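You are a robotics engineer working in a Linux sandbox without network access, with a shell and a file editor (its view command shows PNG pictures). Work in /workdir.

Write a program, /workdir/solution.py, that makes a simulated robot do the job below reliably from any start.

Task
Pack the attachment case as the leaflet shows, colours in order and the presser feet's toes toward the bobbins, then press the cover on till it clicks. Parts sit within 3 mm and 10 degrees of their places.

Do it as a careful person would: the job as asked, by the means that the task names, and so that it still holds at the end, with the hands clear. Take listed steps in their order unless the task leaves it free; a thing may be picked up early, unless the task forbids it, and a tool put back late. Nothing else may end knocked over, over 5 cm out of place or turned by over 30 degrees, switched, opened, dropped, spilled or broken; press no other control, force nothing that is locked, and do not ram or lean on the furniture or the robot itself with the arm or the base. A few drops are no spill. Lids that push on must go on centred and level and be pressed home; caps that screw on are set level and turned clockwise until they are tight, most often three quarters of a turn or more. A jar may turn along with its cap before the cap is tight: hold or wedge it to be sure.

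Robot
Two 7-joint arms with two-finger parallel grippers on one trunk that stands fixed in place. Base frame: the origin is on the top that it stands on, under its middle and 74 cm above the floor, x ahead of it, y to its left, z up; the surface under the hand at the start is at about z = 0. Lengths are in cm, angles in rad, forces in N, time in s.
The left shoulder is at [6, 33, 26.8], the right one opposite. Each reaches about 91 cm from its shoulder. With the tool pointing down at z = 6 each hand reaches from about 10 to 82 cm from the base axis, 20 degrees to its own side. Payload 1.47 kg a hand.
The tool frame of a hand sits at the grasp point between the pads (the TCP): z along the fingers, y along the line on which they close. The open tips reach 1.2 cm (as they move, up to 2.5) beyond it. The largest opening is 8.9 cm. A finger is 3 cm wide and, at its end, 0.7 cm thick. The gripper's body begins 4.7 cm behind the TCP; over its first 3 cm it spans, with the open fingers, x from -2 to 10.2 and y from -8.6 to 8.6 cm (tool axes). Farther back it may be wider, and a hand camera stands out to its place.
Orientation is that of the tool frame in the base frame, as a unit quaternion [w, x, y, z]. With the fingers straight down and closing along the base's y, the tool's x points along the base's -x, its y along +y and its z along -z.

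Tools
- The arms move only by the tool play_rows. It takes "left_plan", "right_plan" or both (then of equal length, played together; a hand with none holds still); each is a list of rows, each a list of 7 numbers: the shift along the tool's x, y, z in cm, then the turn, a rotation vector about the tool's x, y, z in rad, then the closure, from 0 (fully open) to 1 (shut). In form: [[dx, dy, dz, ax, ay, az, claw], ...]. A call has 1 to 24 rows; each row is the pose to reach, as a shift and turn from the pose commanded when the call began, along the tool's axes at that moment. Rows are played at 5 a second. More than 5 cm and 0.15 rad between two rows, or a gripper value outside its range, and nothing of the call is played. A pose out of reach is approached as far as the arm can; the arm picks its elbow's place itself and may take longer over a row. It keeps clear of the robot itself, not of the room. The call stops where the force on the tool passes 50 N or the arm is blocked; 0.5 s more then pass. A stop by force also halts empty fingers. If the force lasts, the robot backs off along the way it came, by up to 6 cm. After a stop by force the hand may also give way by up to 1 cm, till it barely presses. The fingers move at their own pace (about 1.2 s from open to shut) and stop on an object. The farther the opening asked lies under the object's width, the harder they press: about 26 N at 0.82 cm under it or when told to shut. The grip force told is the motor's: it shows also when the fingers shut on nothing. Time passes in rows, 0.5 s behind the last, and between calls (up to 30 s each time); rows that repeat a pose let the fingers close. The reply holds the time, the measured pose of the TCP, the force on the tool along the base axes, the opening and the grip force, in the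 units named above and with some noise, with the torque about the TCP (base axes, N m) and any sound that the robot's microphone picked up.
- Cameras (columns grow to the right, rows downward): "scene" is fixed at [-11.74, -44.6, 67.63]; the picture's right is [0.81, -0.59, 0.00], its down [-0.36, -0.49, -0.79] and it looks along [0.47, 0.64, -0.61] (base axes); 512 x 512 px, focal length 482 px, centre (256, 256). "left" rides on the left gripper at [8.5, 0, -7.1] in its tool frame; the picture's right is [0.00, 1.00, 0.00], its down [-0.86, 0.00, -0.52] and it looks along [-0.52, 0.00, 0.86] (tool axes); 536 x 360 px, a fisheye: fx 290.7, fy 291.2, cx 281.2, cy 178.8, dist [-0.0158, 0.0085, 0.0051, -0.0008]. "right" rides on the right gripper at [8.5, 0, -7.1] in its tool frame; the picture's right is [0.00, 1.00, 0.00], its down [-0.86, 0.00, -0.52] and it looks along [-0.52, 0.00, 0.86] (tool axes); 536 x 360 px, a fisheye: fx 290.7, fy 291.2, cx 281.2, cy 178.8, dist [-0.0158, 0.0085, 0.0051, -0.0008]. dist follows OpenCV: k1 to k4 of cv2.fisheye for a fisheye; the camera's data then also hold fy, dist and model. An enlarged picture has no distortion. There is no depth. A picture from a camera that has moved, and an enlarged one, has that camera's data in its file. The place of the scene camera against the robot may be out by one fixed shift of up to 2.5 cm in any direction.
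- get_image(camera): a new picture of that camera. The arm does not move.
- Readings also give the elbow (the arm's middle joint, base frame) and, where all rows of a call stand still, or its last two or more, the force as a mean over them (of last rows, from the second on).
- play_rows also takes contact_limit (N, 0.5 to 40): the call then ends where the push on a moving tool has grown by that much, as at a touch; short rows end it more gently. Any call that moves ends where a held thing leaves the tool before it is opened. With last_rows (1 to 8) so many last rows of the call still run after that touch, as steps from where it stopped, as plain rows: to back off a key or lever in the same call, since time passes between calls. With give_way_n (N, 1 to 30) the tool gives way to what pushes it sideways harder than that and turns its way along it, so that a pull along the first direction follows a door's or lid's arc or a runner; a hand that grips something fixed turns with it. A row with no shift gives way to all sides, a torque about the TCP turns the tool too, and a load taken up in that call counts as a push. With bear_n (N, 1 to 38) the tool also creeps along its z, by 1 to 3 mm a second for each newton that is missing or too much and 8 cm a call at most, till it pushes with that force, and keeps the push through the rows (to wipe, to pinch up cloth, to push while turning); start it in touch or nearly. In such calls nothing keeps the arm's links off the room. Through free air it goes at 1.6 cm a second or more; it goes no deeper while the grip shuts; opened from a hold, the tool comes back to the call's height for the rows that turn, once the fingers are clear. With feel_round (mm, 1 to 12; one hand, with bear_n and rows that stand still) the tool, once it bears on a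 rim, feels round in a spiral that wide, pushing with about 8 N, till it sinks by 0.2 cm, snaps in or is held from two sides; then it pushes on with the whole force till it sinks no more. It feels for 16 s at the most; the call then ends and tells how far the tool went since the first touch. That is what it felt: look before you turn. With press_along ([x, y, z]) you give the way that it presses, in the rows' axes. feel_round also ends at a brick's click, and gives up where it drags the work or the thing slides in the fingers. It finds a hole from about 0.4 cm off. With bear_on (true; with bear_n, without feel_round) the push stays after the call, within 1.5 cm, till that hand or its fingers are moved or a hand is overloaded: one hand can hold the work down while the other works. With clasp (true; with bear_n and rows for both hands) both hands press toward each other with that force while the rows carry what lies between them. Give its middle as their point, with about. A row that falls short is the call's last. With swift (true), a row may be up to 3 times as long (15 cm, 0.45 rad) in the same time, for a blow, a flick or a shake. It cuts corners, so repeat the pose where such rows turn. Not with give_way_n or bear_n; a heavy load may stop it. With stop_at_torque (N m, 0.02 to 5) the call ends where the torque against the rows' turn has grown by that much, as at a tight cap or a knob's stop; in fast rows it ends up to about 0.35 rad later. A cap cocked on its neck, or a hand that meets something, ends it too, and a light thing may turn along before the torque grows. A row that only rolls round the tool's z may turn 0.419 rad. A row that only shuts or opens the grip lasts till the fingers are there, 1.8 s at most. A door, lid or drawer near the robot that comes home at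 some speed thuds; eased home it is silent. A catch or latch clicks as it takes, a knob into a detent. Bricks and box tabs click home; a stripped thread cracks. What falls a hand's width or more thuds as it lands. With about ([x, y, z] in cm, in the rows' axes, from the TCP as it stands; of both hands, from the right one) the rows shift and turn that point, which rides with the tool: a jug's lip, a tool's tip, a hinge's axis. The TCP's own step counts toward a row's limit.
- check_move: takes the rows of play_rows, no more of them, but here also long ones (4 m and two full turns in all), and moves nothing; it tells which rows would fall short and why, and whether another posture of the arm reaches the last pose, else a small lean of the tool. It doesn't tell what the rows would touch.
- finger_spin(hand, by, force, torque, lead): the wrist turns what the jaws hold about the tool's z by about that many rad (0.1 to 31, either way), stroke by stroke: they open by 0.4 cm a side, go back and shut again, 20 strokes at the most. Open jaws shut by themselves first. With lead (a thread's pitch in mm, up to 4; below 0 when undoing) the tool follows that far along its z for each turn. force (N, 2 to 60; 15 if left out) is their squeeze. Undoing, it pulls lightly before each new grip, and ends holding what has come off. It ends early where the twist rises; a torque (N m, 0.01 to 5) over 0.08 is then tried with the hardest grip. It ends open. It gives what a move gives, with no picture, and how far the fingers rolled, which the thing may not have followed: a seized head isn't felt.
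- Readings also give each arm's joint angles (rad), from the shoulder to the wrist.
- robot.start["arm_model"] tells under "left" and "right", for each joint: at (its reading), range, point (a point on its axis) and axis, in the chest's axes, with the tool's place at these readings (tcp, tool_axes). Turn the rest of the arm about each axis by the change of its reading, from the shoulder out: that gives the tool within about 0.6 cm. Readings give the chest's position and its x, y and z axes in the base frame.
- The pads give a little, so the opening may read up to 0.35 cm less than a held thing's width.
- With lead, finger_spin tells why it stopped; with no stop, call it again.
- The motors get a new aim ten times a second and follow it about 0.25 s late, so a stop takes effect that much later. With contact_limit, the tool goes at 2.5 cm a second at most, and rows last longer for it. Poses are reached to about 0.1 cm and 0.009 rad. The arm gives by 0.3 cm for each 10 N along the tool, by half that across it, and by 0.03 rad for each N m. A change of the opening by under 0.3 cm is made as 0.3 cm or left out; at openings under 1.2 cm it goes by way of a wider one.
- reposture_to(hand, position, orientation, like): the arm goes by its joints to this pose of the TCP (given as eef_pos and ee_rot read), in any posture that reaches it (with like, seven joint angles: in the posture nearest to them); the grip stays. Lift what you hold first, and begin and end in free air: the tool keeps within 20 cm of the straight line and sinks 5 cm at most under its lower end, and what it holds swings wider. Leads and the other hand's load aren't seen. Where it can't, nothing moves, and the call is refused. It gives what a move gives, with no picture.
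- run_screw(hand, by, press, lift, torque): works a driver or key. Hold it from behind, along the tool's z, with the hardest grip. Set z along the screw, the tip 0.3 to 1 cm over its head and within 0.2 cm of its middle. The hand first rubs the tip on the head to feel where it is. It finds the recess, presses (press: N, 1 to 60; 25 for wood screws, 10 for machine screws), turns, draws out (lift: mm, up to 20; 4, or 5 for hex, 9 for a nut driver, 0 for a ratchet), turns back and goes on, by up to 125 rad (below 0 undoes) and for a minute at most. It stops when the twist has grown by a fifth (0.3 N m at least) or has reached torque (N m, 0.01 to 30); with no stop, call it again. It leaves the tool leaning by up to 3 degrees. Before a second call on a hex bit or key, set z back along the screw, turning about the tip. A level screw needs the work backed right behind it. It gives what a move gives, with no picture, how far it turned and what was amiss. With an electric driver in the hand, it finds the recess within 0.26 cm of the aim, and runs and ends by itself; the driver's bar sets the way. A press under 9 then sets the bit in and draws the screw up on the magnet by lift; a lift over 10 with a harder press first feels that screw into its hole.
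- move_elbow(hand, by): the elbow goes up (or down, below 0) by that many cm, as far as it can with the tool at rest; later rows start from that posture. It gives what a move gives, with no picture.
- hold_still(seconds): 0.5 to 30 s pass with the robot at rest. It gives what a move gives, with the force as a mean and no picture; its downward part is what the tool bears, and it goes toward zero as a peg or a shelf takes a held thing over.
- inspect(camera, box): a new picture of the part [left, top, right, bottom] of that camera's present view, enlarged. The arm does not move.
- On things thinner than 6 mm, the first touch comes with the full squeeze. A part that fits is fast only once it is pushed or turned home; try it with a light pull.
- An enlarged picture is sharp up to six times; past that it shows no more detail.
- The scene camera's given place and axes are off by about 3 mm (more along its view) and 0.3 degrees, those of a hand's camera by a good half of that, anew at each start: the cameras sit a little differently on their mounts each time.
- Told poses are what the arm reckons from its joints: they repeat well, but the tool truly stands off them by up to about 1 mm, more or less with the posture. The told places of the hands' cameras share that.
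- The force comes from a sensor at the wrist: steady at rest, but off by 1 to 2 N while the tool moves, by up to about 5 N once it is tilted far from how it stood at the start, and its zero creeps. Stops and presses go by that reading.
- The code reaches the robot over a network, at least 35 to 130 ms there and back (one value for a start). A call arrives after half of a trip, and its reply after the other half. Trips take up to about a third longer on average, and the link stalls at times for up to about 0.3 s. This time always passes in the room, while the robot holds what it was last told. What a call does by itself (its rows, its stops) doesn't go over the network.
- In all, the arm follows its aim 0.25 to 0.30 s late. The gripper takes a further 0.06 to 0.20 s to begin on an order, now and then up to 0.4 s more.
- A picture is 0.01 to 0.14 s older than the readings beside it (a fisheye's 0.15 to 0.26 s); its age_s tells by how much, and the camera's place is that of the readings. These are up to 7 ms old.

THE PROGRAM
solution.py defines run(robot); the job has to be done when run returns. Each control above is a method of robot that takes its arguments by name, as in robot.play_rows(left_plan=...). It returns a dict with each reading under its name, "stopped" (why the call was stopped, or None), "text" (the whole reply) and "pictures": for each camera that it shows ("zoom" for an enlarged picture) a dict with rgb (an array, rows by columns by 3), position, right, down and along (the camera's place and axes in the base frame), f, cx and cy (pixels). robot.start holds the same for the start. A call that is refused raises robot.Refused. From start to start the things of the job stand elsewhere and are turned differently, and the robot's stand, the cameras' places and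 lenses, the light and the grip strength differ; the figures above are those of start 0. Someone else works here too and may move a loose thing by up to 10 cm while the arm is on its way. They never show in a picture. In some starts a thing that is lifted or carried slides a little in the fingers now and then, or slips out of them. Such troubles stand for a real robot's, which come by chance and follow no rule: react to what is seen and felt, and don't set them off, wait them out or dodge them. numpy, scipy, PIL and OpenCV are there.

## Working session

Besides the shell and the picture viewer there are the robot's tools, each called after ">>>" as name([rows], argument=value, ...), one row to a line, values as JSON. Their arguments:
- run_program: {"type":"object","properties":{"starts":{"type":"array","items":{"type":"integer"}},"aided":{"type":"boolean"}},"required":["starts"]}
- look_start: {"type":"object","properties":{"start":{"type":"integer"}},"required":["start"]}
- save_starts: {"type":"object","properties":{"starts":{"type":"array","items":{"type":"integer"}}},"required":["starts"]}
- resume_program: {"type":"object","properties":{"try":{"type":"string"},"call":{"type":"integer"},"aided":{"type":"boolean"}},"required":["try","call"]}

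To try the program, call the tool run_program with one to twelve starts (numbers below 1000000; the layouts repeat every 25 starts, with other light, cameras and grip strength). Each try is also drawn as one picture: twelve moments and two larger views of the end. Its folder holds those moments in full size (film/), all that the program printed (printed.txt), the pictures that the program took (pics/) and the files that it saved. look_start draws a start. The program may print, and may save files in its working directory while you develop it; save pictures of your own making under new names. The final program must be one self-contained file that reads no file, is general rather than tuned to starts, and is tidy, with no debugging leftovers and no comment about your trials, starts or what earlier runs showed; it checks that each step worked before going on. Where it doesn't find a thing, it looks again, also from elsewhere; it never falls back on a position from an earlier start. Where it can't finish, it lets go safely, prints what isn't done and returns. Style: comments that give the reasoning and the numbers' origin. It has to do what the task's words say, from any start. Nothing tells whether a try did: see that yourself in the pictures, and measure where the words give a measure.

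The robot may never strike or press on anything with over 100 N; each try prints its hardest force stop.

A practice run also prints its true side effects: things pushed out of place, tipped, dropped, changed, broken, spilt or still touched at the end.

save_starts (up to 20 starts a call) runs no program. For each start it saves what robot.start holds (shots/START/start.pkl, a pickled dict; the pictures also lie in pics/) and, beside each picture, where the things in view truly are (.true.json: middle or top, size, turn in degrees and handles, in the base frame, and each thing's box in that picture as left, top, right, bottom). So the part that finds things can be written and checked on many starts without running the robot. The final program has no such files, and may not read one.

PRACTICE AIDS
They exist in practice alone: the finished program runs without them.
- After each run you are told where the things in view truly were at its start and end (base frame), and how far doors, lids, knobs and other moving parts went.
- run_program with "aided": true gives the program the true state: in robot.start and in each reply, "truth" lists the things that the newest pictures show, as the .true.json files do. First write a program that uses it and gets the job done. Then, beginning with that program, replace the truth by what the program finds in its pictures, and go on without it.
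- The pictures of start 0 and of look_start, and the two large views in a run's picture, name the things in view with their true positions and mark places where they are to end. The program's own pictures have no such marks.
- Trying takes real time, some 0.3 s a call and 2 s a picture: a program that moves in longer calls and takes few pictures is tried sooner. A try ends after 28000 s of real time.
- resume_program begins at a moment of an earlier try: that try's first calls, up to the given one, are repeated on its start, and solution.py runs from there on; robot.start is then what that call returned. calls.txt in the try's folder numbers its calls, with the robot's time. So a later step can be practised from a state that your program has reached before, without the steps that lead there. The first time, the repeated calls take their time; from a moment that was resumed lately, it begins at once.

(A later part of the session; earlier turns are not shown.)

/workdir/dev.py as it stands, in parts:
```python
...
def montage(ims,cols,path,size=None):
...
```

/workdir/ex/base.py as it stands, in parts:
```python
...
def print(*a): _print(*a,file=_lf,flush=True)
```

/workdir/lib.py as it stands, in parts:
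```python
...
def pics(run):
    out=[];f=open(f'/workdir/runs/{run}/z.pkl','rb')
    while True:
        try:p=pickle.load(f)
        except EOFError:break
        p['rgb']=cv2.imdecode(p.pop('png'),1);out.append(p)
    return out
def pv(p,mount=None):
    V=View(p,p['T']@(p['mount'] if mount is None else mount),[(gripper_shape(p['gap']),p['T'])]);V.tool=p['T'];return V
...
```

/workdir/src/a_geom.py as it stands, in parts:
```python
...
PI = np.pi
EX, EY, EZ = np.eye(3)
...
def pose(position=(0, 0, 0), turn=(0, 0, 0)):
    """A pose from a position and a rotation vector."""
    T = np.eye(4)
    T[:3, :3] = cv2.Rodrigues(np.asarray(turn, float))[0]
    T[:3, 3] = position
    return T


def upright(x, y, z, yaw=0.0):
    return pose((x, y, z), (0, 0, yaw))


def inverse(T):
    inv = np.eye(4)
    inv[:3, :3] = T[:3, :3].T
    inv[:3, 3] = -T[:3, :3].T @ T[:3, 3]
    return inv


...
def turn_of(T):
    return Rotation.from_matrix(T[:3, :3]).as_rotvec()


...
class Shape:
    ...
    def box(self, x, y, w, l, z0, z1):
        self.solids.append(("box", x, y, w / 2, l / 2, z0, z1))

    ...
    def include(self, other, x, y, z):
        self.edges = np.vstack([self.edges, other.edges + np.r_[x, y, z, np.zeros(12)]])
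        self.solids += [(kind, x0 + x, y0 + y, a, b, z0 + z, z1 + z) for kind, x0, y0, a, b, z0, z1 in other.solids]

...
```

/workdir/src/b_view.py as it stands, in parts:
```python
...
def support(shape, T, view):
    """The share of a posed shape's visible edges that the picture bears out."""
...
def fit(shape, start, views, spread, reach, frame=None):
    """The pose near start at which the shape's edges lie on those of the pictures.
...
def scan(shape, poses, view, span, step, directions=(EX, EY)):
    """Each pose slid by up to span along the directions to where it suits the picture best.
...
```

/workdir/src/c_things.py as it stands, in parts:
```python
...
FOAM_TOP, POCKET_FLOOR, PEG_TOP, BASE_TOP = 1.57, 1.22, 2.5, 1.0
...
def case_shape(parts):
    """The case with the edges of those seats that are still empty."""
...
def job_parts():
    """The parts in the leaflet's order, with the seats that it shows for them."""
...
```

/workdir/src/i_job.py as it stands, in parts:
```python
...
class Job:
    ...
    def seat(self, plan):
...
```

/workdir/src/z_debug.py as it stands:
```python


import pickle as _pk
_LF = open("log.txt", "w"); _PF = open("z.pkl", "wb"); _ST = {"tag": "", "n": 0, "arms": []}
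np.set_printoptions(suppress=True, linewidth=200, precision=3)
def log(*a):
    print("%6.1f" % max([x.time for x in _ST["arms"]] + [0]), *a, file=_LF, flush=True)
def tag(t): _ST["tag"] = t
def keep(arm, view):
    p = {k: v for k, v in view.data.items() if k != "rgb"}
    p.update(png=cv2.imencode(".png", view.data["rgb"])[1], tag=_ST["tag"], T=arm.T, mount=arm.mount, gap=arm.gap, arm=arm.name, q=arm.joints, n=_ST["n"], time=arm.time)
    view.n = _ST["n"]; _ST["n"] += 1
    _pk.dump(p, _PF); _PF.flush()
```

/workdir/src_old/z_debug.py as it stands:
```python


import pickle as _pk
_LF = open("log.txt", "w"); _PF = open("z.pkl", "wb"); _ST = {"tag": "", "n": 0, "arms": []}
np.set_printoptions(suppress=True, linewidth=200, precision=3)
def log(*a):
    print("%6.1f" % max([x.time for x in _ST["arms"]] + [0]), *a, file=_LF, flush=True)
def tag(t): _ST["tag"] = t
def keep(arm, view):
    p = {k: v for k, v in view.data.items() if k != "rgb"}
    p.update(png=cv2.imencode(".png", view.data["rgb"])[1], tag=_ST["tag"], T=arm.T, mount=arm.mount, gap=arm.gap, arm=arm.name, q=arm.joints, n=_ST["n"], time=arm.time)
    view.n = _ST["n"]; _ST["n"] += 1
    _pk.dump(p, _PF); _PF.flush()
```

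>>> resume_program(try="020_start4", call=332, aided=true)

```text
start 4: the program ran to its end; ended at 1424 s after 496 calls; force stops 0; side effects: none; picture: runs/022_start4/film.png
truly, at the start (base frame, cm): plastic bobbin middle [33.9, -25.1, 0.5], turned 24.0 degrees; plastic bobbin middle [12.7, 4.4, 0.5], turned -13.0 degrees; plastic bobbin middle [25.8, -3.2, 0.5], turned 74.0 degrees; plastic bobbin middle [21.1, -9.1, 0.5], turned 165.0 degrees; bobbin case middle [38.6, -0.5, 0.7], turned 42.0 degrees; bobbin case middle [13.8, 9.4, 0.7], turned -132.0 degrees; zip foot middle [44.4, 2.8, 1.2], turned -2.0 degrees; gliding foot middle [43.7, 24.9, 1.2], turned -29.0 degrees; hemming foot middle [41.0, -9.5, 1.2], turned -149.0 degrees; needle pack middle [48.7, -12.9, 0.8], turned -1.0 degrees; needle pack middle [40.1, -23.6, 0.8], turned -35.0 degrees; oil bottle middle [26.6, -10.7, 2.1], turned 95.0 degrees; seam guide middle [56.2, -4.4, 0.8], turned -111.0 degrees; clear cover middle [30.4, 47.4, 3.5], turned 42.0 degrees; case leaflet middle [56.9, 22.5, 13.3], turned -90.0 degrees; attachment case middle [31.0, 18.5, 1.3], turned -90.0 degrees
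truly, at the end (base frame, cm): plastic bobbin middle [26.4, 26.0, 2.1], turned 114.0 degrees; plastic bobbin middle [26.5, 22.3, 2.1], turned 153.0 degrees; plastic bobbin middle [26.5, 18.7, 2.1], turned 70.0 degrees; plastic bobbin middle [26.5, 15.2, 2.1], turned -105.0 degrees; bobbin case middle [26.8, 11.1, 1.9], turned 91.0 degrees; bobbin case middle [30.6, 11.1, 1.9], turned -90.0 degrees; zip foot middle [30.8, 26.2, 2.4], turned -90.0 degrees; gliding foot middle [30.9, 22.6, 2.4], turned -90.0 degrees; hemming foot middle [30.9, 19.0, 2.4], turned -90.0 degrees; needle pack middle [35.1, 24.9, 2.2], turned 90.0 degrees; needle pack middle [35.4, 18.8, 2.0], turned -90.0 degrees; oil bottle middle [35.1, 11.5, 3.3], turned 101.0 degrees; seam guide middle [30.8, 15.1, 2.0], turned -90.0 degrees; clear cover middle [29.5, 53.6, 3.5], turned -73.0 degrees; winder leaflet middle [37.9, -65.0, 13.3], turned -90.0 degrees; scrap tray middle [14.0, -84.5, 1.3], turned -90.0 degrees
cover: injected
cover: injected
cover: it slipped out of the fingers
cover: injected
orange needle pack: the jaws did not close on it as they should
orange needle pack: the jaws did not close on it as they should
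orange needle pack: it is not where it was
zip foot: it is not where it was
orange needle pack: it is not where it was
```

```bash
cd /workdir && cat runs/022_start4/printed.txt | tail -8; grep -v "rollout failed\|elbow\|no route\|in seat .* [01]\.[6-9]. 0.[01]\|in seat .* 1\... 0.[01]" runs/022_start4/log.txt | cut -c1-200 | head -150
```

```text
cover: injected
cover: it slipped out of the fingers
cover: injected
orange needle pack: the jaws did not close on it as they should
orange needle pack: the jaws did not close on it as they should
orange needle pack: it is not where it was
zip foot: it is not where it was
orange needle pack: it is not where it was
 461.1 clutter 5 (array([ 28. , -78.5,   0. ]), array([ 48., -44.,  27.]))
 461.1 == cover [30.44 47.4   3.5 ]
 461.1 option left cover cost 1.4 w 1.60 1.4 lean 0.00 put 0.00 twists 0.21 -1.04 goal [31.  18.5  1. ] 27
 470.7 cover fit 0.87 [30.434 47.441 -0.17 ] [-0.003  0.002  0.737]
 476.1 gripped 1.59 [-0.014  0.026 -0.005] [0.  0.  0.7]
 476.1 carry 22 top 7.2
 487.3 INJECT -12 -2 5.0 0.5 [29.025 30.501  6.   ] [([28.8, 30.8, 4.7], -73.0, 7)]
 487.3 MISHAP cover injected
 487.3 == cover False
 498.6 study cover [1, 2] 0.78 (array([28.955, 30.383,  1.139]), array([-0.037,  0.116,  0.993]), np.float64(1.8682735991236865))
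 498.6 == cover [28.83 30.79  4.61]
 498.6 option left cover cost 1.2 w 1.60 1.4 lean 0.12 put 0.00 twists -1.20 -1.00 goal [29.5 53.5  0. ] 6
 506.6 cover fit 0.88 [28.945 30.364  1.218] [-0.112  0.08   1.862]
 511.8 gripped 1.59 [ 0.006 -0.036  0.018] [ 0.3 -0.1  0.4]
 511.8 carry 14 top 3.1
 517.8 set down [ 0.07  -0.02  -0.067] lean 0.00 fall -0.09
 521.1 == cover [29.57 53.48  3.5 ]
 524.8 case fit 4 0.66 [30.917 18.543 -0.004] [-0.003 -0.002 -0.003]
 524.8 in seat bobbin case 4 0.93 0.21
 524.8 in seat purple needle pack 4 0.99 0.20
 524.8 in seat oil bottle 4 1.01 0.22
 524.8 == cover [29.57 53.48  3.5 ]
 527.3 option left cover cost 0.5 w 1.60 1.4 lean 0.00 put 0.00 twists 2.14 2.09 goal [30.9 18.5  1. ] 19
 532.0 cover fit 0.82 [29.4   53.513 -0.093] [-0.007  0.004  2.856]
 537.3 gripped 1.59 [-0.035 -0.003 -0.008] [ 0.  -0.5  0.8]
 537.3 carry 19 top 7.2
 548.1 INJECT -3 4 5.0 0.2 [34.915 21.542  5.967] [([35.5, 19.2, 4.9], -79.0, 10)]
 548.1 MISHAP cover injected
 548.1 == cover False
 555.0 study cover [6, 7] 0.76 (array([34.969, 19.037,  1.376]), array([0.169, 0.052, 0.984]), np.float64(1.7695247517009423))
 555.0 == cover [35.56 19.22  4.82]
 555.0 option left cover cost 0.0 w 1.60 1.4 lean 0.18 put 0.00 twists -0.95 -1.00 goal [30.  53.5  0. ] 6
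 562.3 cover fit 0.84 [34.925 18.962  1.411] [0.112 0.175 1.763]
 567.4 gripped 1.59 [ 0.006 -0.017  0.034] [ 0.1 -0.1  0.8]
 567.4 carry 19 top 5.0
 574.6 set down [ 0.083  0.056 -0.071] lean 0.00 fall -0.12
 578.0 == cover [30.08 53.56  3.5 ]
 582.7 case fit 9 0.65 [30.942 18.536  0.01 ] [-0.001 -0.001 -0.004]
 582.7 in seat bobbin case 9 0.93 0.21
 582.7 in seat purple needle pack 9 0.99 0.20
 582.7 in seat oil bottle 9 1.02 0.22
 582.7 == cover [30.08 53.56  3.5 ]
 585.4 option left cover cost 0.5 w 1.60 1.4 lean 0.00 put 0.00 twists 2.14 2.09 goal [30.9 18.5  1. ] 19
 590.1 cover fit 0.85 [30.047 53.559 -0.163] [-0.011  0.005  2.85 ]
 595.2 gripped 1.59 [ 0.062  0.027 -0.008] [-0.2 -0.4  0.6]
 595.2 carry 19 top 7.3
 597.8 left STOP stopped in row 10 (left hand): the held thing left the tool; the commanded pose is now the measured one HEARD None at [30.33 38.45 12.7 ] gap 0.87 F [ 0.  -0.1  0.1]
 597.8 DROP cover [30.406 38.413  8.257] 0.87
 599.4 MISHAP cover it slipped out of the fingers
 599.4 == cover False
 608.0 study cover [11, 12] 0.77 (array([29.921, 44.162, -0.12 ]), array([ 0.005, -0.005,  1.   ]), np.float64(2.5101862770385703))
 608.0 == cover [29.94 44.14  3.38]
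 618.3 case fit 13 0.65 [30.936 18.489  0.015] [-0.004 -0.001 -0.004]
 618.3 in seat bobbin case 13 0.93 0.21
 618.3 in seat purple needle pack 13 0.97 0.20
 618.3 in seat oil bottle 13 1.02 0.23
 618.3 == cover [29.94 44.14  3.38]
 620.9 option left cover cost 0.4 w 1.60 1.4 lean 0.01 put 0.00 twists 2.08 2.09 goal [30.9 18.5  1. ] 16
 625.0 cover fit 0.84 [29.893 44.089 -0.176] [-0.001  0.008  2.514]
 629.9 gripped 1.59 [-0.003 -0.043 -0.031] [ 0.2 -0.2  0.6]
 629.9 carry 15 top 7.6
 641.3 INJECT -15.5 -3 5.0 0.0 [27.961 34.029  5.954] [([28.8, 33.9, 5.3], -97.0, 9)]
 641.3 MISHAP cover injected
 641.3 == cover False
 651.0 study cover [15, 16] 0.80 (array([28.88 , 33.351,  1.737]), array([-0.017,  0.161,  0.987]), np.float64(1.446940093183793))
 651.0 == cover [28.82 33.91  5.19]
 656.4 option left cover cost 1.0 w 1.60 1.4 lean 0.16 put 0.00 twists -1.76 -2.00 goal [29.5 53.5  0. ] 6
 660.6 cover fit 0.90 [28.884 33.274  1.809] [-0.143  0.1    1.443]
 665.9 gripped 1.59 [0.023 0.042 0.025] [ 0.3 -0.2  0.6]
 665.9 carry 13 top 2.3
 671.7 set down [ 0.031 -0.009 -0.07 ] lean 0.00 fall -0.09
 675.1 == cover [29.53 53.49  3.5 ]
 680.8 case fit 18 0.67 [30.937 18.543  0.011] [-0.002 -0.004 -0.004]
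 680.8 in seat gliding foot 18 0.92 0.21
 680.8 in seat bobbin case 18 0.91 0.21
 680.8 in seat orange needle pack 18 0.97 0.41
 680.8 in seat purple needle pack 18 0.98 0.21
 680.8 in seat oil bottle 18 1.03 0.25
 687.2 case fit 19 0.90 [31.004 18.453  0.012] [0.002 0.    0.002]
 687.2 in seat orange needle pack 19 0.95 0.47
 696.1 study orange needle pack 2 0.93 at [35.214 24.832  2.199] lean 0.23 lowest 1.18
 696.1 in seat orange needle pack 20 0.86 0.52
 696.1 == orange needle pack [35.21 24.83  2.2 ]
 696.1 option left orange needle pack cost 5.7 w 2.20 1.4 lean 0.23 put -0.02 twists -1.23 -0.97 goal [46.  58.5  0. ] 5
 711.8 pick fit 22 0.96 [-0.041 -0.063 -0.011] 0.0
 717.0 gripped 1.35 [ 0.016 -0.054 -0.144] [ 0.  -0.6  4.1]
 720.1 MISHAP orange needle pack the jaws did not close on it as they should
 720.1 == orange needle pack False
 725.6 case fit 24 0.68 [31.169 18.548  0.122] [ 0.009  0.007 -0.001]
 725.6 speck [36.   24.5   2.17] red bobbin 0.02 yellow bobbin 0.15 zip foot 0.20 gliding foot 0.19 hemming foot 0.26 bobbin case 0.21 oil bottle 0.23 seam guide 0.26 orange needle pack 0.71 orange ne
 725.6 clutter 5 (array([ 28. , -78.5,   0. ]), array([ 48., -44.,  27.]))
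 734.4 study orange needle pack 2 0.43 at [35.429 24.977  3.149] lean 0.26 lowest 1.78
 734.4 in seat orange needle pack 26 0.91 0.70
 746.7 case fit 29 0.77 [31.001 18.503 -0.048] [ 0.005 -0.002 -0.004]
 746.7 speck [35.5  25.    2.17] red bobbin 0.25 yellow bobbin 0.25 zip foot 0.24 gliding foot 0.15 hemming foot 0.03 bobbin case 0.00 oil bottle 0.09 seam guide 0.23 orange needle pack 0.33 orange ne
 746.7 clutter 5 (array([ 28. , -78.5,   0. ]), array([ 48., -44.,  27.]))
 758.1 study orange needle pack 2 0.95 at [35.17  24.968  2.081] lean 0.23 lowest 1.09
 758.1 in seat orange needle pack 31 0.94 0.58
 758.1 == orange needle pack [35.17 24.97  2.08]
 758.1 option left orange needle pack cost 7.3 w 2.20 1.4 lean 0.23 put 0.01 twists 1.89 2.03 goal [33.5 -1.5  0. ] 25
 778.9 pick fit 33 0.97 [-0.03   0.015  0.023] -0.0
 783.8 gripped 1.41 [-0.024  0.095 -0.183] [ 0.8 -0.4  4.8]
 787.4 MISHAP orange needle pack the jaws did not close on it as they should
 787.4 == orange needle pack False
 790.7 case fit 35 0.70 [31.29  18.789  0.446] [ 0.012 -0.009  0.   ]
 790.7 speck [36.   24.5   2.17] red bobbin 0.01 yellow bobbin 0.09 zip foot 0.14 gliding foot 0.16 hemming foot 0.36 bobbin case 0.20 oil bottle 0.23 seam guide 0.37 orange needle pack 0.70 orange ne
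 790.7 clutter 5 (array([ 28. , -78.5,   0. ]), array([ 48., -44.,  27.]))
 798.7 study orange needle pack 2 0.75 at [34.513 24.764  1.507] lean 1.79 lowest 0.24
 798.7 in seat orange needle pack 37 0.52 0.17
 798.7 == orange needle pack [34.51 24.76  1.26]
 798.7 option left zip foot cost 3.6 w 0.80 1.4 lean 0.01 put -0.01 twists 0.26 0.00 goal [31.  -0.5  0. ] 11
 823.4 pick fit 39 0.65 [ 0.239 -0.297  0.002] 0.1
 823.4 MISHAP orange needle pack it is not where it was
 826.9 case fit 41 0.69 [31.266 18.803  0.5  ] [ 0.017 -0.008  0.   ]
 826.9 speck [36.   25.5   2.17] red bobbin 0.01 yellow bobbin 0.06 gliding foot 0.23 hemming foot 0.02 bobbin case 0.25 orange needle pack 0.55 oil bottle 0.25 seam guide 0.50 zip foot 0.25 zip foot 
 826.9 speck [31.   26.5   2.17] gliding foot 0.43 bobbin case 0.32 seam guide 0.55 zip foot 0.45 zip foot 0.26
 826.9 speck [36.5  10.5   2.17] yellow bobbin 0.00 gliding foot 0.24 hemming foot 0.00 bobbin case 0.00 orange needle pack 0.01 oil bottle 0.00 seam guide 0.18 zip foot 0.23 zip foot 0.47
 826.9 clutter 5 (array([ 28. , -78.5,   0. ]), array([ 48., -44.,  27.]))
 840.2 study zip foot 2 0.22 at [38.778 12.488  4.259] lean 1.61 lowest 2.49
 840.2 in seat zip foot 45 0.08 0.00
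 840.2 == zip foot False
 861.6 clutter 5 (array([ 28. , -78.5,   0. ]), array([ 48., -44.,  27.]))
 865.8 case fit 49 0.74 [31.037 18.787 -0.079] [-0.01  0.   -0.  ]
 865.8 speck [35.5  24.    2.17] red bobbin 0.33 yellow bobbin 0.33 gliding foot 0.26 hemming foot 0.01 bobbin case 0.02 orange needle pack 0.27 oil bottle 0.28 seam guide 0.20 zip foot 0.41 zip foot 
 865.8 speck [31.   25.5   2.17] gliding foot 0.40 bobbin case 0.24 seam guide 0.31 zip foot 0.63 zip foot 0.74
 865.8 clutter 5 (array([ 28. , -78.5,   0. ]), array([ 48., -44.,  27.]))
 881.4 study zip foot 2 0.86 at [30.884 26.278  2.268] lean 0.00 lowest 1.06
 881.4 in seat zip foot 52 0.56 0.04
 881.4 == zip foot [30.88 26.28  2.27]
 886.9 option left zip foot cost 9.7 w 0.80 1.4 lean 0.00 put 0.00 twists 0.28 0.25 goal [30.8 26.5  1.1] 11
 890.0 pick fit 54 0.69 [-0.044 -0.109  0.005] 0.06
 890.0 MISHAP zip foot it is not where it was
 890.0 == zip foot False
 893.6 case fit 56 0.66 [30.936 18.609 -0.113] [-0.017 -0.01   0.01 ]
 893.6 speck [35.5  26.5   2.17] red bobbin 0.00 yellow bobbin 0.00 gliding foot 0.35 hemming foot 0.33 bobbin case 0.00 orange needle pack 0.48 oil bottle 0.03 seam guide 0.26 zip foot 0.31 zip foot 
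 893.6 speck [31.5  26.5   2.17] gliding foot 0.32 bobbin case 0.36 seam guide 0.38 zip foot 0.53 zip foot 0.56
 893.6 speck [37.5  11.5   2.17] blue bobbin 0.03 gliding foot 0.23 bobbin case 0.25 seam guide 0.49 zip foot 0.12 zip foot 0.31
 893.6 speck [32.   11.    2.17] gliding foot 0.13 bobbin case 0.49 seam guide 0.31 zip foot 0.22 zip foot 0.41
 893.6 clutter 5 (array([ 28. , -78.5,   0. ]), array([ 48., -44.,  27.]))
 910.4 study zip foot 2 0.88 at [30.852 26.263  2.314] lean 0.00 lowest 1.11
 910.4 in seat zip foot 61 0.48 0.07
 910.4 == zip foot [30.85 26.26  2.31]
 915.5 option left zip foot cost 7.8 w 0.80 1.4 lean 0.00 put 0.00 twists 0.27 0.27 goal [30.6 26.3  1. ] 11
 918.6 pick fit 63 0.88 [-0.01  -0.003 -0.01 ] -0.01
 924.1 gripped 0.81 [-0.017  0.046  0.037] [ 0.1 -0.3  0.3]
 924.1 carry 5 top 4.1
 925.9 case fit 64 0.79 [30.986 18.504 -0.155] [0.001 0.017 0.001]
 925.9 held fit 65 0.88 [-0.041 -0.017  0.002] [ 0. -0. -0.]
 929.0 probe zip foot short 0.42 side [0.069 0.026] [-0.5  0.   0.6]
 930.4 case fit 66 0.80 [31.038 18.509 -0.025] [-0.001  0.008 -0.   ]
```

```bash
cd /workdir && grep -v "rollout failed\|elbow\|no route\|clutter\|speck\|in seat .* [01]\.[6-9]. 0.[01]\|in seat .* 1\... 0.[01]" runs/022_start4/log.txt | cut -c1-170 | awk '$1>930' | head -90; cat > tmp.py <<'E'
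from lib import *
P=pics('022_start4')
montage([np.clip(P[i]['rgb']*1.4,0,255).astype(np.uint8) for i in (4,15,19,20,22,24,35,37,56)],3,'v/a.png',(480,480))
E
python tmp.py
```

```text
 930.4 case fit 66 0.80 [31.038 18.509 -0.025] [-0.001  0.008 -0.   ]
 930.4 held fit 67 0.91 [ 0.057 -0.017 -0.091] [ 0.     0.002 -0.001]
 934.3 probe zip foot short 0.02 side [0.007 0.012] [ 0.  -0.4  1.3]
 937.3 == orange needle pack [34.51 24.76  1.26]
 956.1 option left zip foot cost 3.3 w 0.80 1.4 lean 0.00 put 0.01 twists 0.27 0.00 goal [31. -1.  0.] 3
 957.6 pick fit 69 0.68 [ 0.009 -0.122  0.003] 0.07
 957.6 MISHAP orange needle pack it is not where it was
 961.1 case fit 71 0.67 [31.206 18.612  0.304] [ 0.02   0.002 -0.   ]
 974.3 study zip foot 2 0.22 at [38.776 12.267  3.925] lean 1.55 lowest 2.07
 974.3 in seat zip foot 75 0.08 0.00
 974.3 == zip foot False
 998.6 case fit 79 0.78 [31.031 18.508 -0.016] [ 0.002 -0.002 -0.001]
1011.3 study zip foot 2 0.22 at [38.033 22.586  2.887] lean 3.06 lowest 1.72
1011.3 in seat zip foot 81 0.27 0.06
1033.0 case fit 84 0.78 [31.015 18.537  0.001] [-0.001  0.001 -0.   ]
1046.3 study zip foot 2 0.82 at [30.854 26.181  2.321] lean 0.00 lowest 1.12
1046.3 == orange needle pack [34.51 24.76  1.26]
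1068.6 option left zip foot cost 3.6 w 0.80 1.4 lean 0.00 put 0.00 twists 0.26 0.00 goal [31. -1.  0.] 11
1071.7 pick fit 89 0.72 [ 0.101 -0.1    0.002] 0.06
1077.2 gripped 0.81 [ 0.     0.011 -0.011] [-0.3  1.6  0.7]
1077.2 carry 17 top 3.6
1083.8 set down [-0.013 -0.015  0.026] lean 0.00 fall 0.02
1086.9 == zip foot [30.99 -1.02  1.2 ]
1088.2 option left zip foot cost 3.0 w 1.00 1.4 lean 0.00 put 0.00 twists -1.59 -1.34 goal [30.8 26.2  1.2] 16
1092.3 pick fit 90 0.78 [-0.069  0.029 -0.01 ] -0.01
1097.8 gripped 0.99 [-0.006 -0.009  0.011] [-0.2 -0.2  0.8]
1097.8 carry 17 top 5.1
1102.0 case fit 91 0.75 [31.051 18.433  0.011] [ 0.    -0.001  0.001]
1102.0 held fit 92 0.81 [-0.018 -0.018  0.295] [ 0.    -0.001  0.003]
1106.2 probe zip foot short -0.05 side [-0.014  0.015] [ 0.1 -0.2  1.4]
1109.0 == orange needle pack [34.51 24.76  1.26]
1128.3 option left zip foot cost 3.6 w 0.80 1.4 lean 0.00 put -0.00 twists 0.27 0.00 goal [31. -1.  0.] 15
1132.4 pick fit 94 0.93 [0.043 0.095 0.001] 0.01
1137.7 gripped 0.81 [0.043 0.045 0.013] [ 0.1 -0.1  1. ]
1137.7 carry 17 top 3.6
1144.2 set down [0.072 0.01  0.032] lean 0.00 fall 0.03
1147.2 == zip foot [31.07 -0.99  1.2 ]
1148.5 option left zip foot cost 3.1 w 1.00 1.4 lean 0.00 put 0.00 twists -1.59 -1.34 goal [30.8 26.1  1.2] 16
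1152.6 pick fit 95 0.80 [-0.052  0.05  -0.014] -0.0
1158.0 gripped 0.99 [ 0.045  0.003 -0.002] [-0.5 -0.1  0.9]
1158.0 carry 17 top 5.1
1162.3 case fit 96 0.73 [31.022 18.433  0.015] [ 0.001 -0.     0.001]
1162.3 held fit 97 0.81 [ 0.025 -0.017  0.336] [ 0.001 -0.008  0.004]
1166.2 probe zip foot short -0.04 side [0.085 0.018] [-0.6 -0.2  1.3]
1169.0 == orange needle pack [34.51 24.76  1.26]
1185.2 option left zip foot cost 3.6 w 0.80 1.4 lean 0.00 put -0.00 twists 0.27 0.00 goal [31. -1.  0.] 15
1193.1 pick fit 99 0.93 [0.14  0.115 0.001] 0.0
1198.3 gripped 0.81 [-0.051 -0.008 -0.012] [-0.2 -0.2  0.9]
1198.3 carry 17 top 3.6
1204.8 set down [-0.026 -0.018  0.044] lean 0.00 fall 0.04
1208.0 == zip foot [30.97 -1.02  1.2 ]
1209.3 option left zip foot cost 2.8 w 1.00 1.4 lean 0.00 put 0.00 twists -1.59 -1.34 goal [30.8 26.1  1.2] 16
1213.5 pick fit 100 0.77 [-0.035  0.024 -0.009] -0.0
1218.9 gripped 0.99 [-0.03   0.014  0.013] [-0.3  0.   0.9]
1218.9 carry 17 top 5.1
1223.2 case fit 101 0.73 [31.016 18.441 -0.001] [ 0.001 -0.002 -0.001]
1223.2 held fit 102 0.81 [ 0.065 -0.016 -0.002] [-0.001  0.001  0.003]
1227.1 probe zip foot short -0.05 side [ 0.079 -0.037] [-0.5 -0.1  1. ]
1229.9 == orange needle pack [34.51 24.76  1.26]
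1249.5 option left zip foot cost 3.6 w 0.80 1.4 lean 0.00 put -0.00 twists 0.27 0.00 goal [31. -1.  0.] 15
1257.3 pick fit 104 0.93 [0.104 0.039 0.002] 0.0
1262.8 gripped 0.81 [ 0.015 -0.036  0.011] [-0.4  0.   0.7]
1262.8 carry 17 top 3.6
1269.3 set down [ 0.043 -0.043  0.009] lean 0.00 fall 0.00
1272.5 == zip foot [31.04 -1.04  1.2 ]
1273.8 option left zip foot cost 3.0 w 1.00 1.4 lean 0.00 put 0.00 twists -1.59 -1.34 goal [30.8 26.1  1.2] 16
1277.9 pick fit 105 0.77 [-0.084  0.011 -0.011] 0.0
1283.2 gripped 0.99 [-0.015  0.011 -0.019] [-0.3  0.   0.9]
1283.2 carry 17 top 5.1
1287.5 case fit 106 0.74 [31.003 18.41  -0.01 ] [ 0.001  0.    -0.001]
1287.5 held fit 107 0.82 [-0.01  -0.019  0.575] [ 0.    -0.021  0.004]
1291.2 probe zip foot short -0.01 side [-0.032  0.036] [-0.3  0.   0.8]
1294.0 == orange needle pack [34.51 24.76  1.26]
1311.0 option left zip foot cost 3.7 w 0.80 1.4 lean 0.00 put 0.00 twists 0.27 0.00 goal [31. -1.  0.] 15
1318.8 pick fit 109 0.94 [0.01  0.117 0.001] 0.0
1324.0 gripped 0.81 [ 0.092  0.032 -0.027] [-0.1 -0.1  1.1]
1324.0 carry 17 top 3.6
1330.6 set down [ 0.065 -0.013 -0.024] lean 0.01 fall -0.03
1333.9 == zip foot [31.06 -1.01  1.2 ]
1335.2 option left zip foot cost 2.9 w 1.00 1.4 lean 0.00 put 0.00 twists -1.59 -1.34 goal [30.8 26.1  1.2] 16
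1339.3 pick fit 110 0.78 [-0.091  0.032 -0.009] -0.0
1344.5 gripped 0.99 [-0.022 -0.022  0.023] [-0.2  0.2  0.7]
1344.5 carry 17 top 5.0
1348.8 case fit 111 0.73 [31.02  18.42   0.005] [ 0.    -0.001  0.   ]
1348.8 held fit 112 0.84 [ 0.051 -0.018 -0.001] [0.001 0.001 0.004]
1352.9 probe zip foot short -0.03 side [0.042 0.032] [-0.3 -0.3  1.3]
1355.6 == orange needle pack [34.51 24.76  1.26]
1372.5 option left zip foot cost 3.6 w 0.80 1.4 lean 0.00 put -0.00 twists 0.27 0.00 goal [31. -1.  0.] 15
1379.5 pick fit 114 0.94 [0.063 0.091 0.002] 0.0
1384.8 gripped 0.81 [ 0.022 -0.004  0.002] [-0.3 -0.1  0.6]
```

View /workdir/v/a.png

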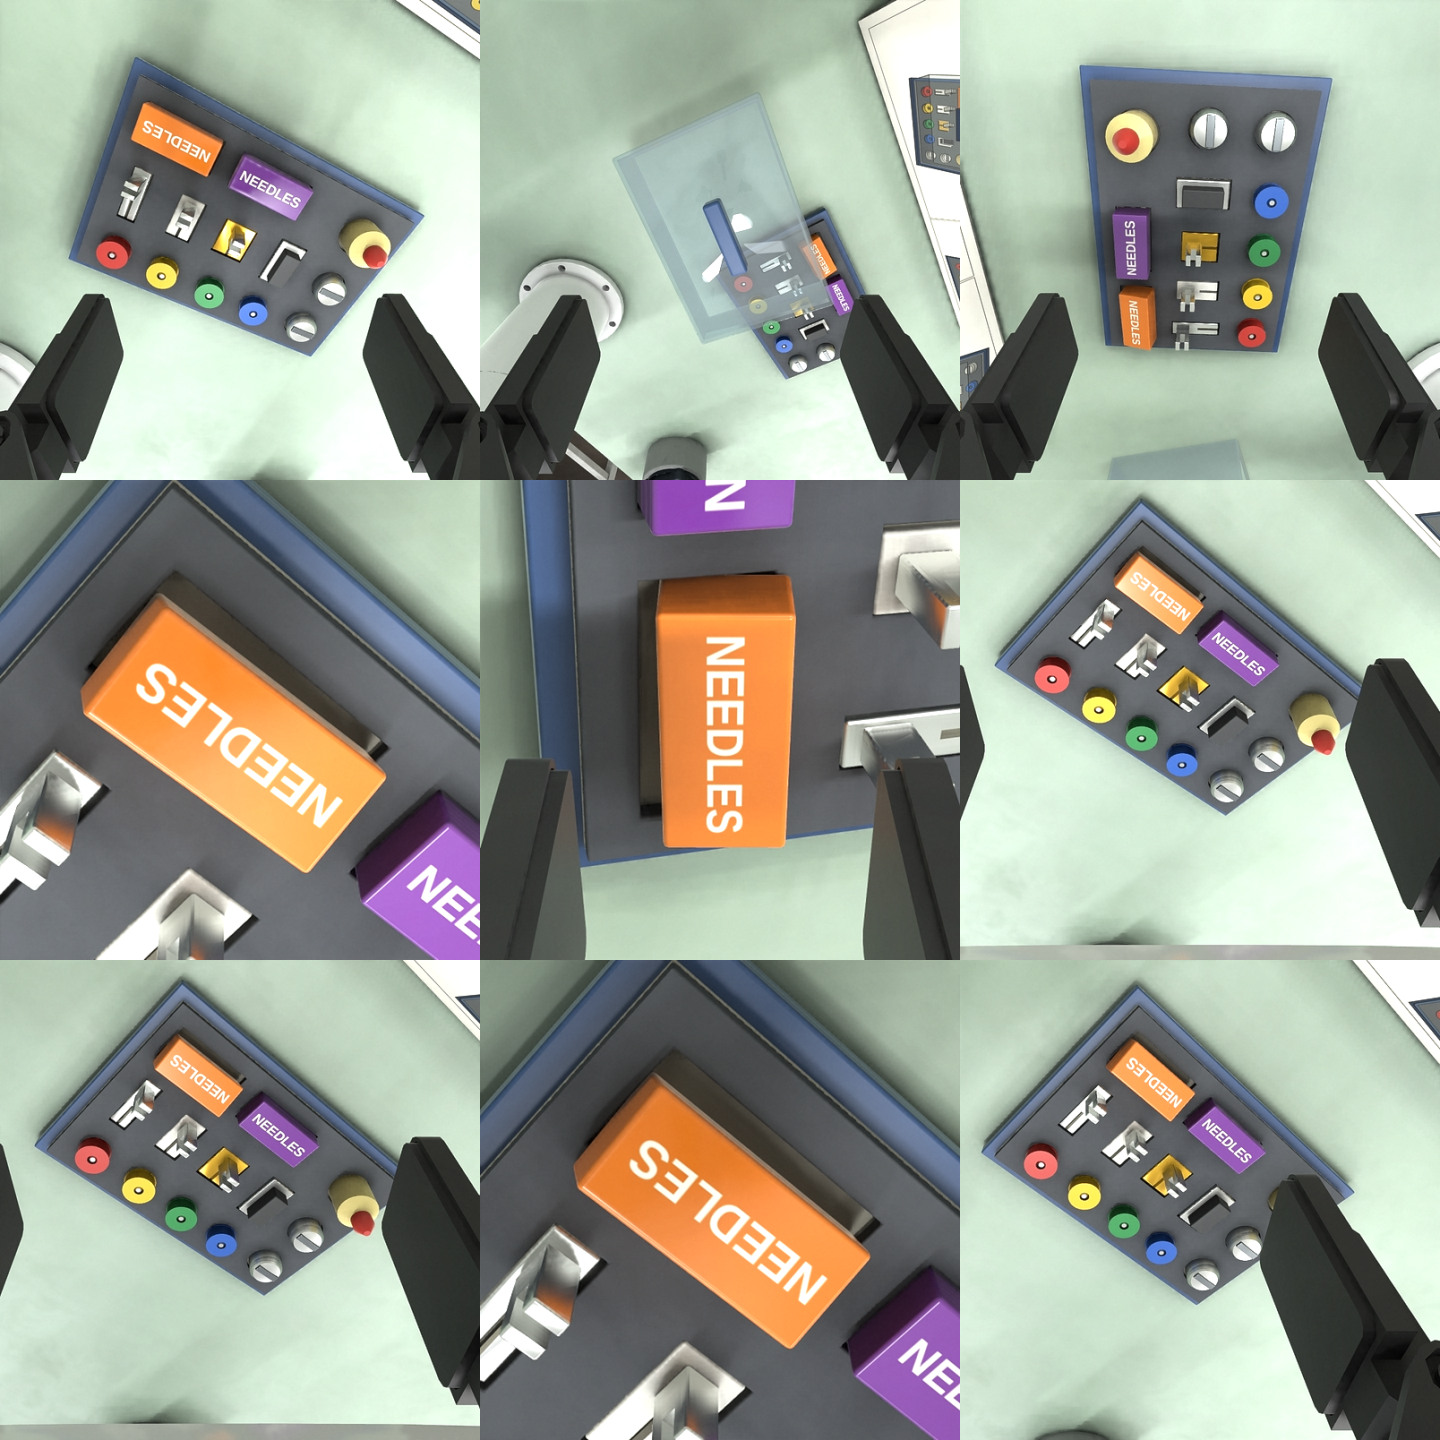

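```bash
cd /workdir && cat > t_case.py <<'E'
from lib import *
parts=job_parts()
for p in parts:p.packed=True
S0=case_shape(parts)
def withparts(w):
    S=case_shape(parts); n=len(S.edges)
    for p in parts: S.include(p.shape,*p.seat[:3,3])
    S.edges[n:,13:]*=w; S.box(0,0,19.6,13.2,0,FOAM_TOP); return S
def ref(shape,rough,view,spread):
    poses=[rough@pose(turn=a*EZ) for a in np.linspace(-.06,.06,5)]
    fits=[fit(shape,T,[view],spread,0.25) for T in [rough]+[T for _,T in scan(shape,poses,view,1.2,0.15)[:2]]]
    return max(((support(shape,T,view),T) for T in fits),key=first)
loose=(0.5,0.5,0.4,0.01,0.01,0.03); tight=(0.5,0.5,0.01,0.0005,0.0005,0.03)
sets=[('022_start4',(4,9,13,18,19,24,29,35,41,49,56,71,79,84),(31,18.5)),('020_start21',(96,98,99,102,110,125),(36.04,-16.5)),('020_start0',(116,118),(36.03,23.5)),('020_start4',(89,90,91,92,93,94,96),(31,18.5))]
data=[]
for run,ids,c in sets:
    P=pics(run); data+=[(P[i],c) for i in ids]; del P
for name,S,sp,scr in (('old',S0,loose,1),('old tight',S0,tight,1),('parts .3',withparts(.3),loose,0),('parts .3 tight',withparts(.3),tight,0),('parts .15 tight',withparts(.15),tight,0)):
    E=[]
    for p,c in data:
        V=pv(p); R=upright(*c,0,-PI/2)
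        if scr: V.screens+=[(q.body,R@q.seat) for q in parts]
        s,T=ref(S,R,V,sp); E.append([s,*(T-R)[:3,3],*turn_of(inverse(R)@T)*10])
    E=np.array(E); print(name,'min',E[:,0].min().round(2),'med',np.median(E[:,0]).round(2),'rms',np.sqrt((E[:,1:]**2).mean(0)),'max',abs(E[:,1:]).max(0)); print('   cover:',E[[15,16,17,18,19,21,28],:3].round(2).tolist())
E
python t_case.py
```

```text
old min 0.43 med 0.73 rms [0.089 0.158 0.075 0.049 0.049 0.037] max [0.19  0.652 0.221 0.134 0.108 0.074]
   cover: [[0.47, 0.03, -0.21], [0.49, 0.0, 0.32], [0.56, -0.01, -0.0], [0.49, -0.0, 0.65], [0.54, 0.06, -0.22], [0.43, -0.03, 0.1], [0.49, 0.04, -0.02]]
old tight min 0.42 med 0.66 rms [0.058 0.156 0.007 0.001 0.001 0.034] max [0.155 0.656 0.025 0.001 0.004 0.074]
   cover: [[0.46, 0.02, -0.21], [0.48, -0.01, 0.32], [0.55, -0.01, -0.0], [0.49, -0.01, 0.66], [0.52, 0.06, -0.22], [0.42, -0.03, 0.1], [0.48, 0.04, -0.02]]
parts .3 min 0.51 med 0.72 rms [0.061 0.065 0.047 0.072 0.037 0.034] max [0.153 0.142 0.148 0.12  0.084 0.073]
   cover: [[0.54, 0.02, 0.06], [0.55, 0.0, 0.08], [0.56, -0.0, 0.04], [0.57, 0.01, 0.08], [0.55, 0.07, 0.07], [0.51, -0.01, -0.03], [0.52, 0.05, -0.02]]
parts .3 tight min 0.51 med 0.7 rms [0.057 0.058 0.009 0.003 0.002 0.037] max [0.152 0.137 0.026 0.004 0.005 0.069]
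   cover: [[0.54, 0.02, 0.06], [0.54, 0.0, 0.07], [0.56, -0.0, 0.05], [0.57, 0.01, 0.08], [0.55, 0.07, 0.07], [0.51, -0.0, -0.03], [0.51, 0.05, -0.01]]
parts .15 tight min 0.47 med 0.67 rms [0.053 0.054 0.008 0.001 0.001 0.032] max [0.149 0.134 0.025 0.003 0.004 0.071]
   cover: [[0.5, 0.02, 0.06], [0.51, 0.0, 0.07], [0.54, -0.0, 0.02], [0.55, 0.01, 0.07], [0.52, 0.07, 0.08], [0.47, -0.01, -0.03], [0.5, 0.05, -0.02]]
```

```bash
cd /workdir && ls && wc -l src/*.py && cat build.py ed.py
```

```text
build.py
dev.py
ed.py
ex
kin_test.py
lib.py
m_case.py
m_case2.py
m_parts.py
m_parts2.py
maps.py
meas.py
meas2.py
mont.py
pics
runs
shots
sim.py
solution.py
src
src_old
start0
t_blob.py
t_cal.py
t_cal2.py
t_case.py
t_cls.py
t_fall.py
t_fing.py
t_hand.py
t_held.py
t_leaf.py
t_odd.py
t_off.py
t_seat.py
t_tumble.py
t_wall.py
tmp.py
v
   267 src/a_geom.py
   166 src/b_view.py
   226 src/c_things.py
   234 src/d_arm.py
   277 src/e_room.py
   299 src/f_find.py
   344 src/g_scout.py
   244 src/h_plan.py
   291 src/i_job.py
    13 src/z_debug.py
  2361 total
import glob,sys
mode=sys.argv[1] if len(sys.argv)>1 else 'debug'
files=sorted(glob.glob('/workdir/src/[a-y]_*.py'))
if mode=='final':
    out=''.join(l for f in files for l in open(f) if not l.rstrip().endswith('# DBG'))
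else:
    out=''.join(open(f).read() for f in files+['/workdir/src/z_debug.py']+sys.argv[2:])
compile(out,'solution.py','exec')
open('/workdir/solution.py','w').write(out);print(mode,out.count('\n'),'lines')
def sub(path, old, new, count=1):
    path='/workdir/src/'+path
    s=open(path).read()
    assert old in s, (path, old)
    open(path,'w').write(s.replace(old,new,count))
def span(path, a, b, new):
    """replace from the start of a up to the start of b"""
    path='/workdir/src/'+path
    s=open(path).read()
    i=s.index(a); j=len(s) if b is None else s.index(b,i+1)
    open(path,'w').write(s[:i]+new+s[j:])
```

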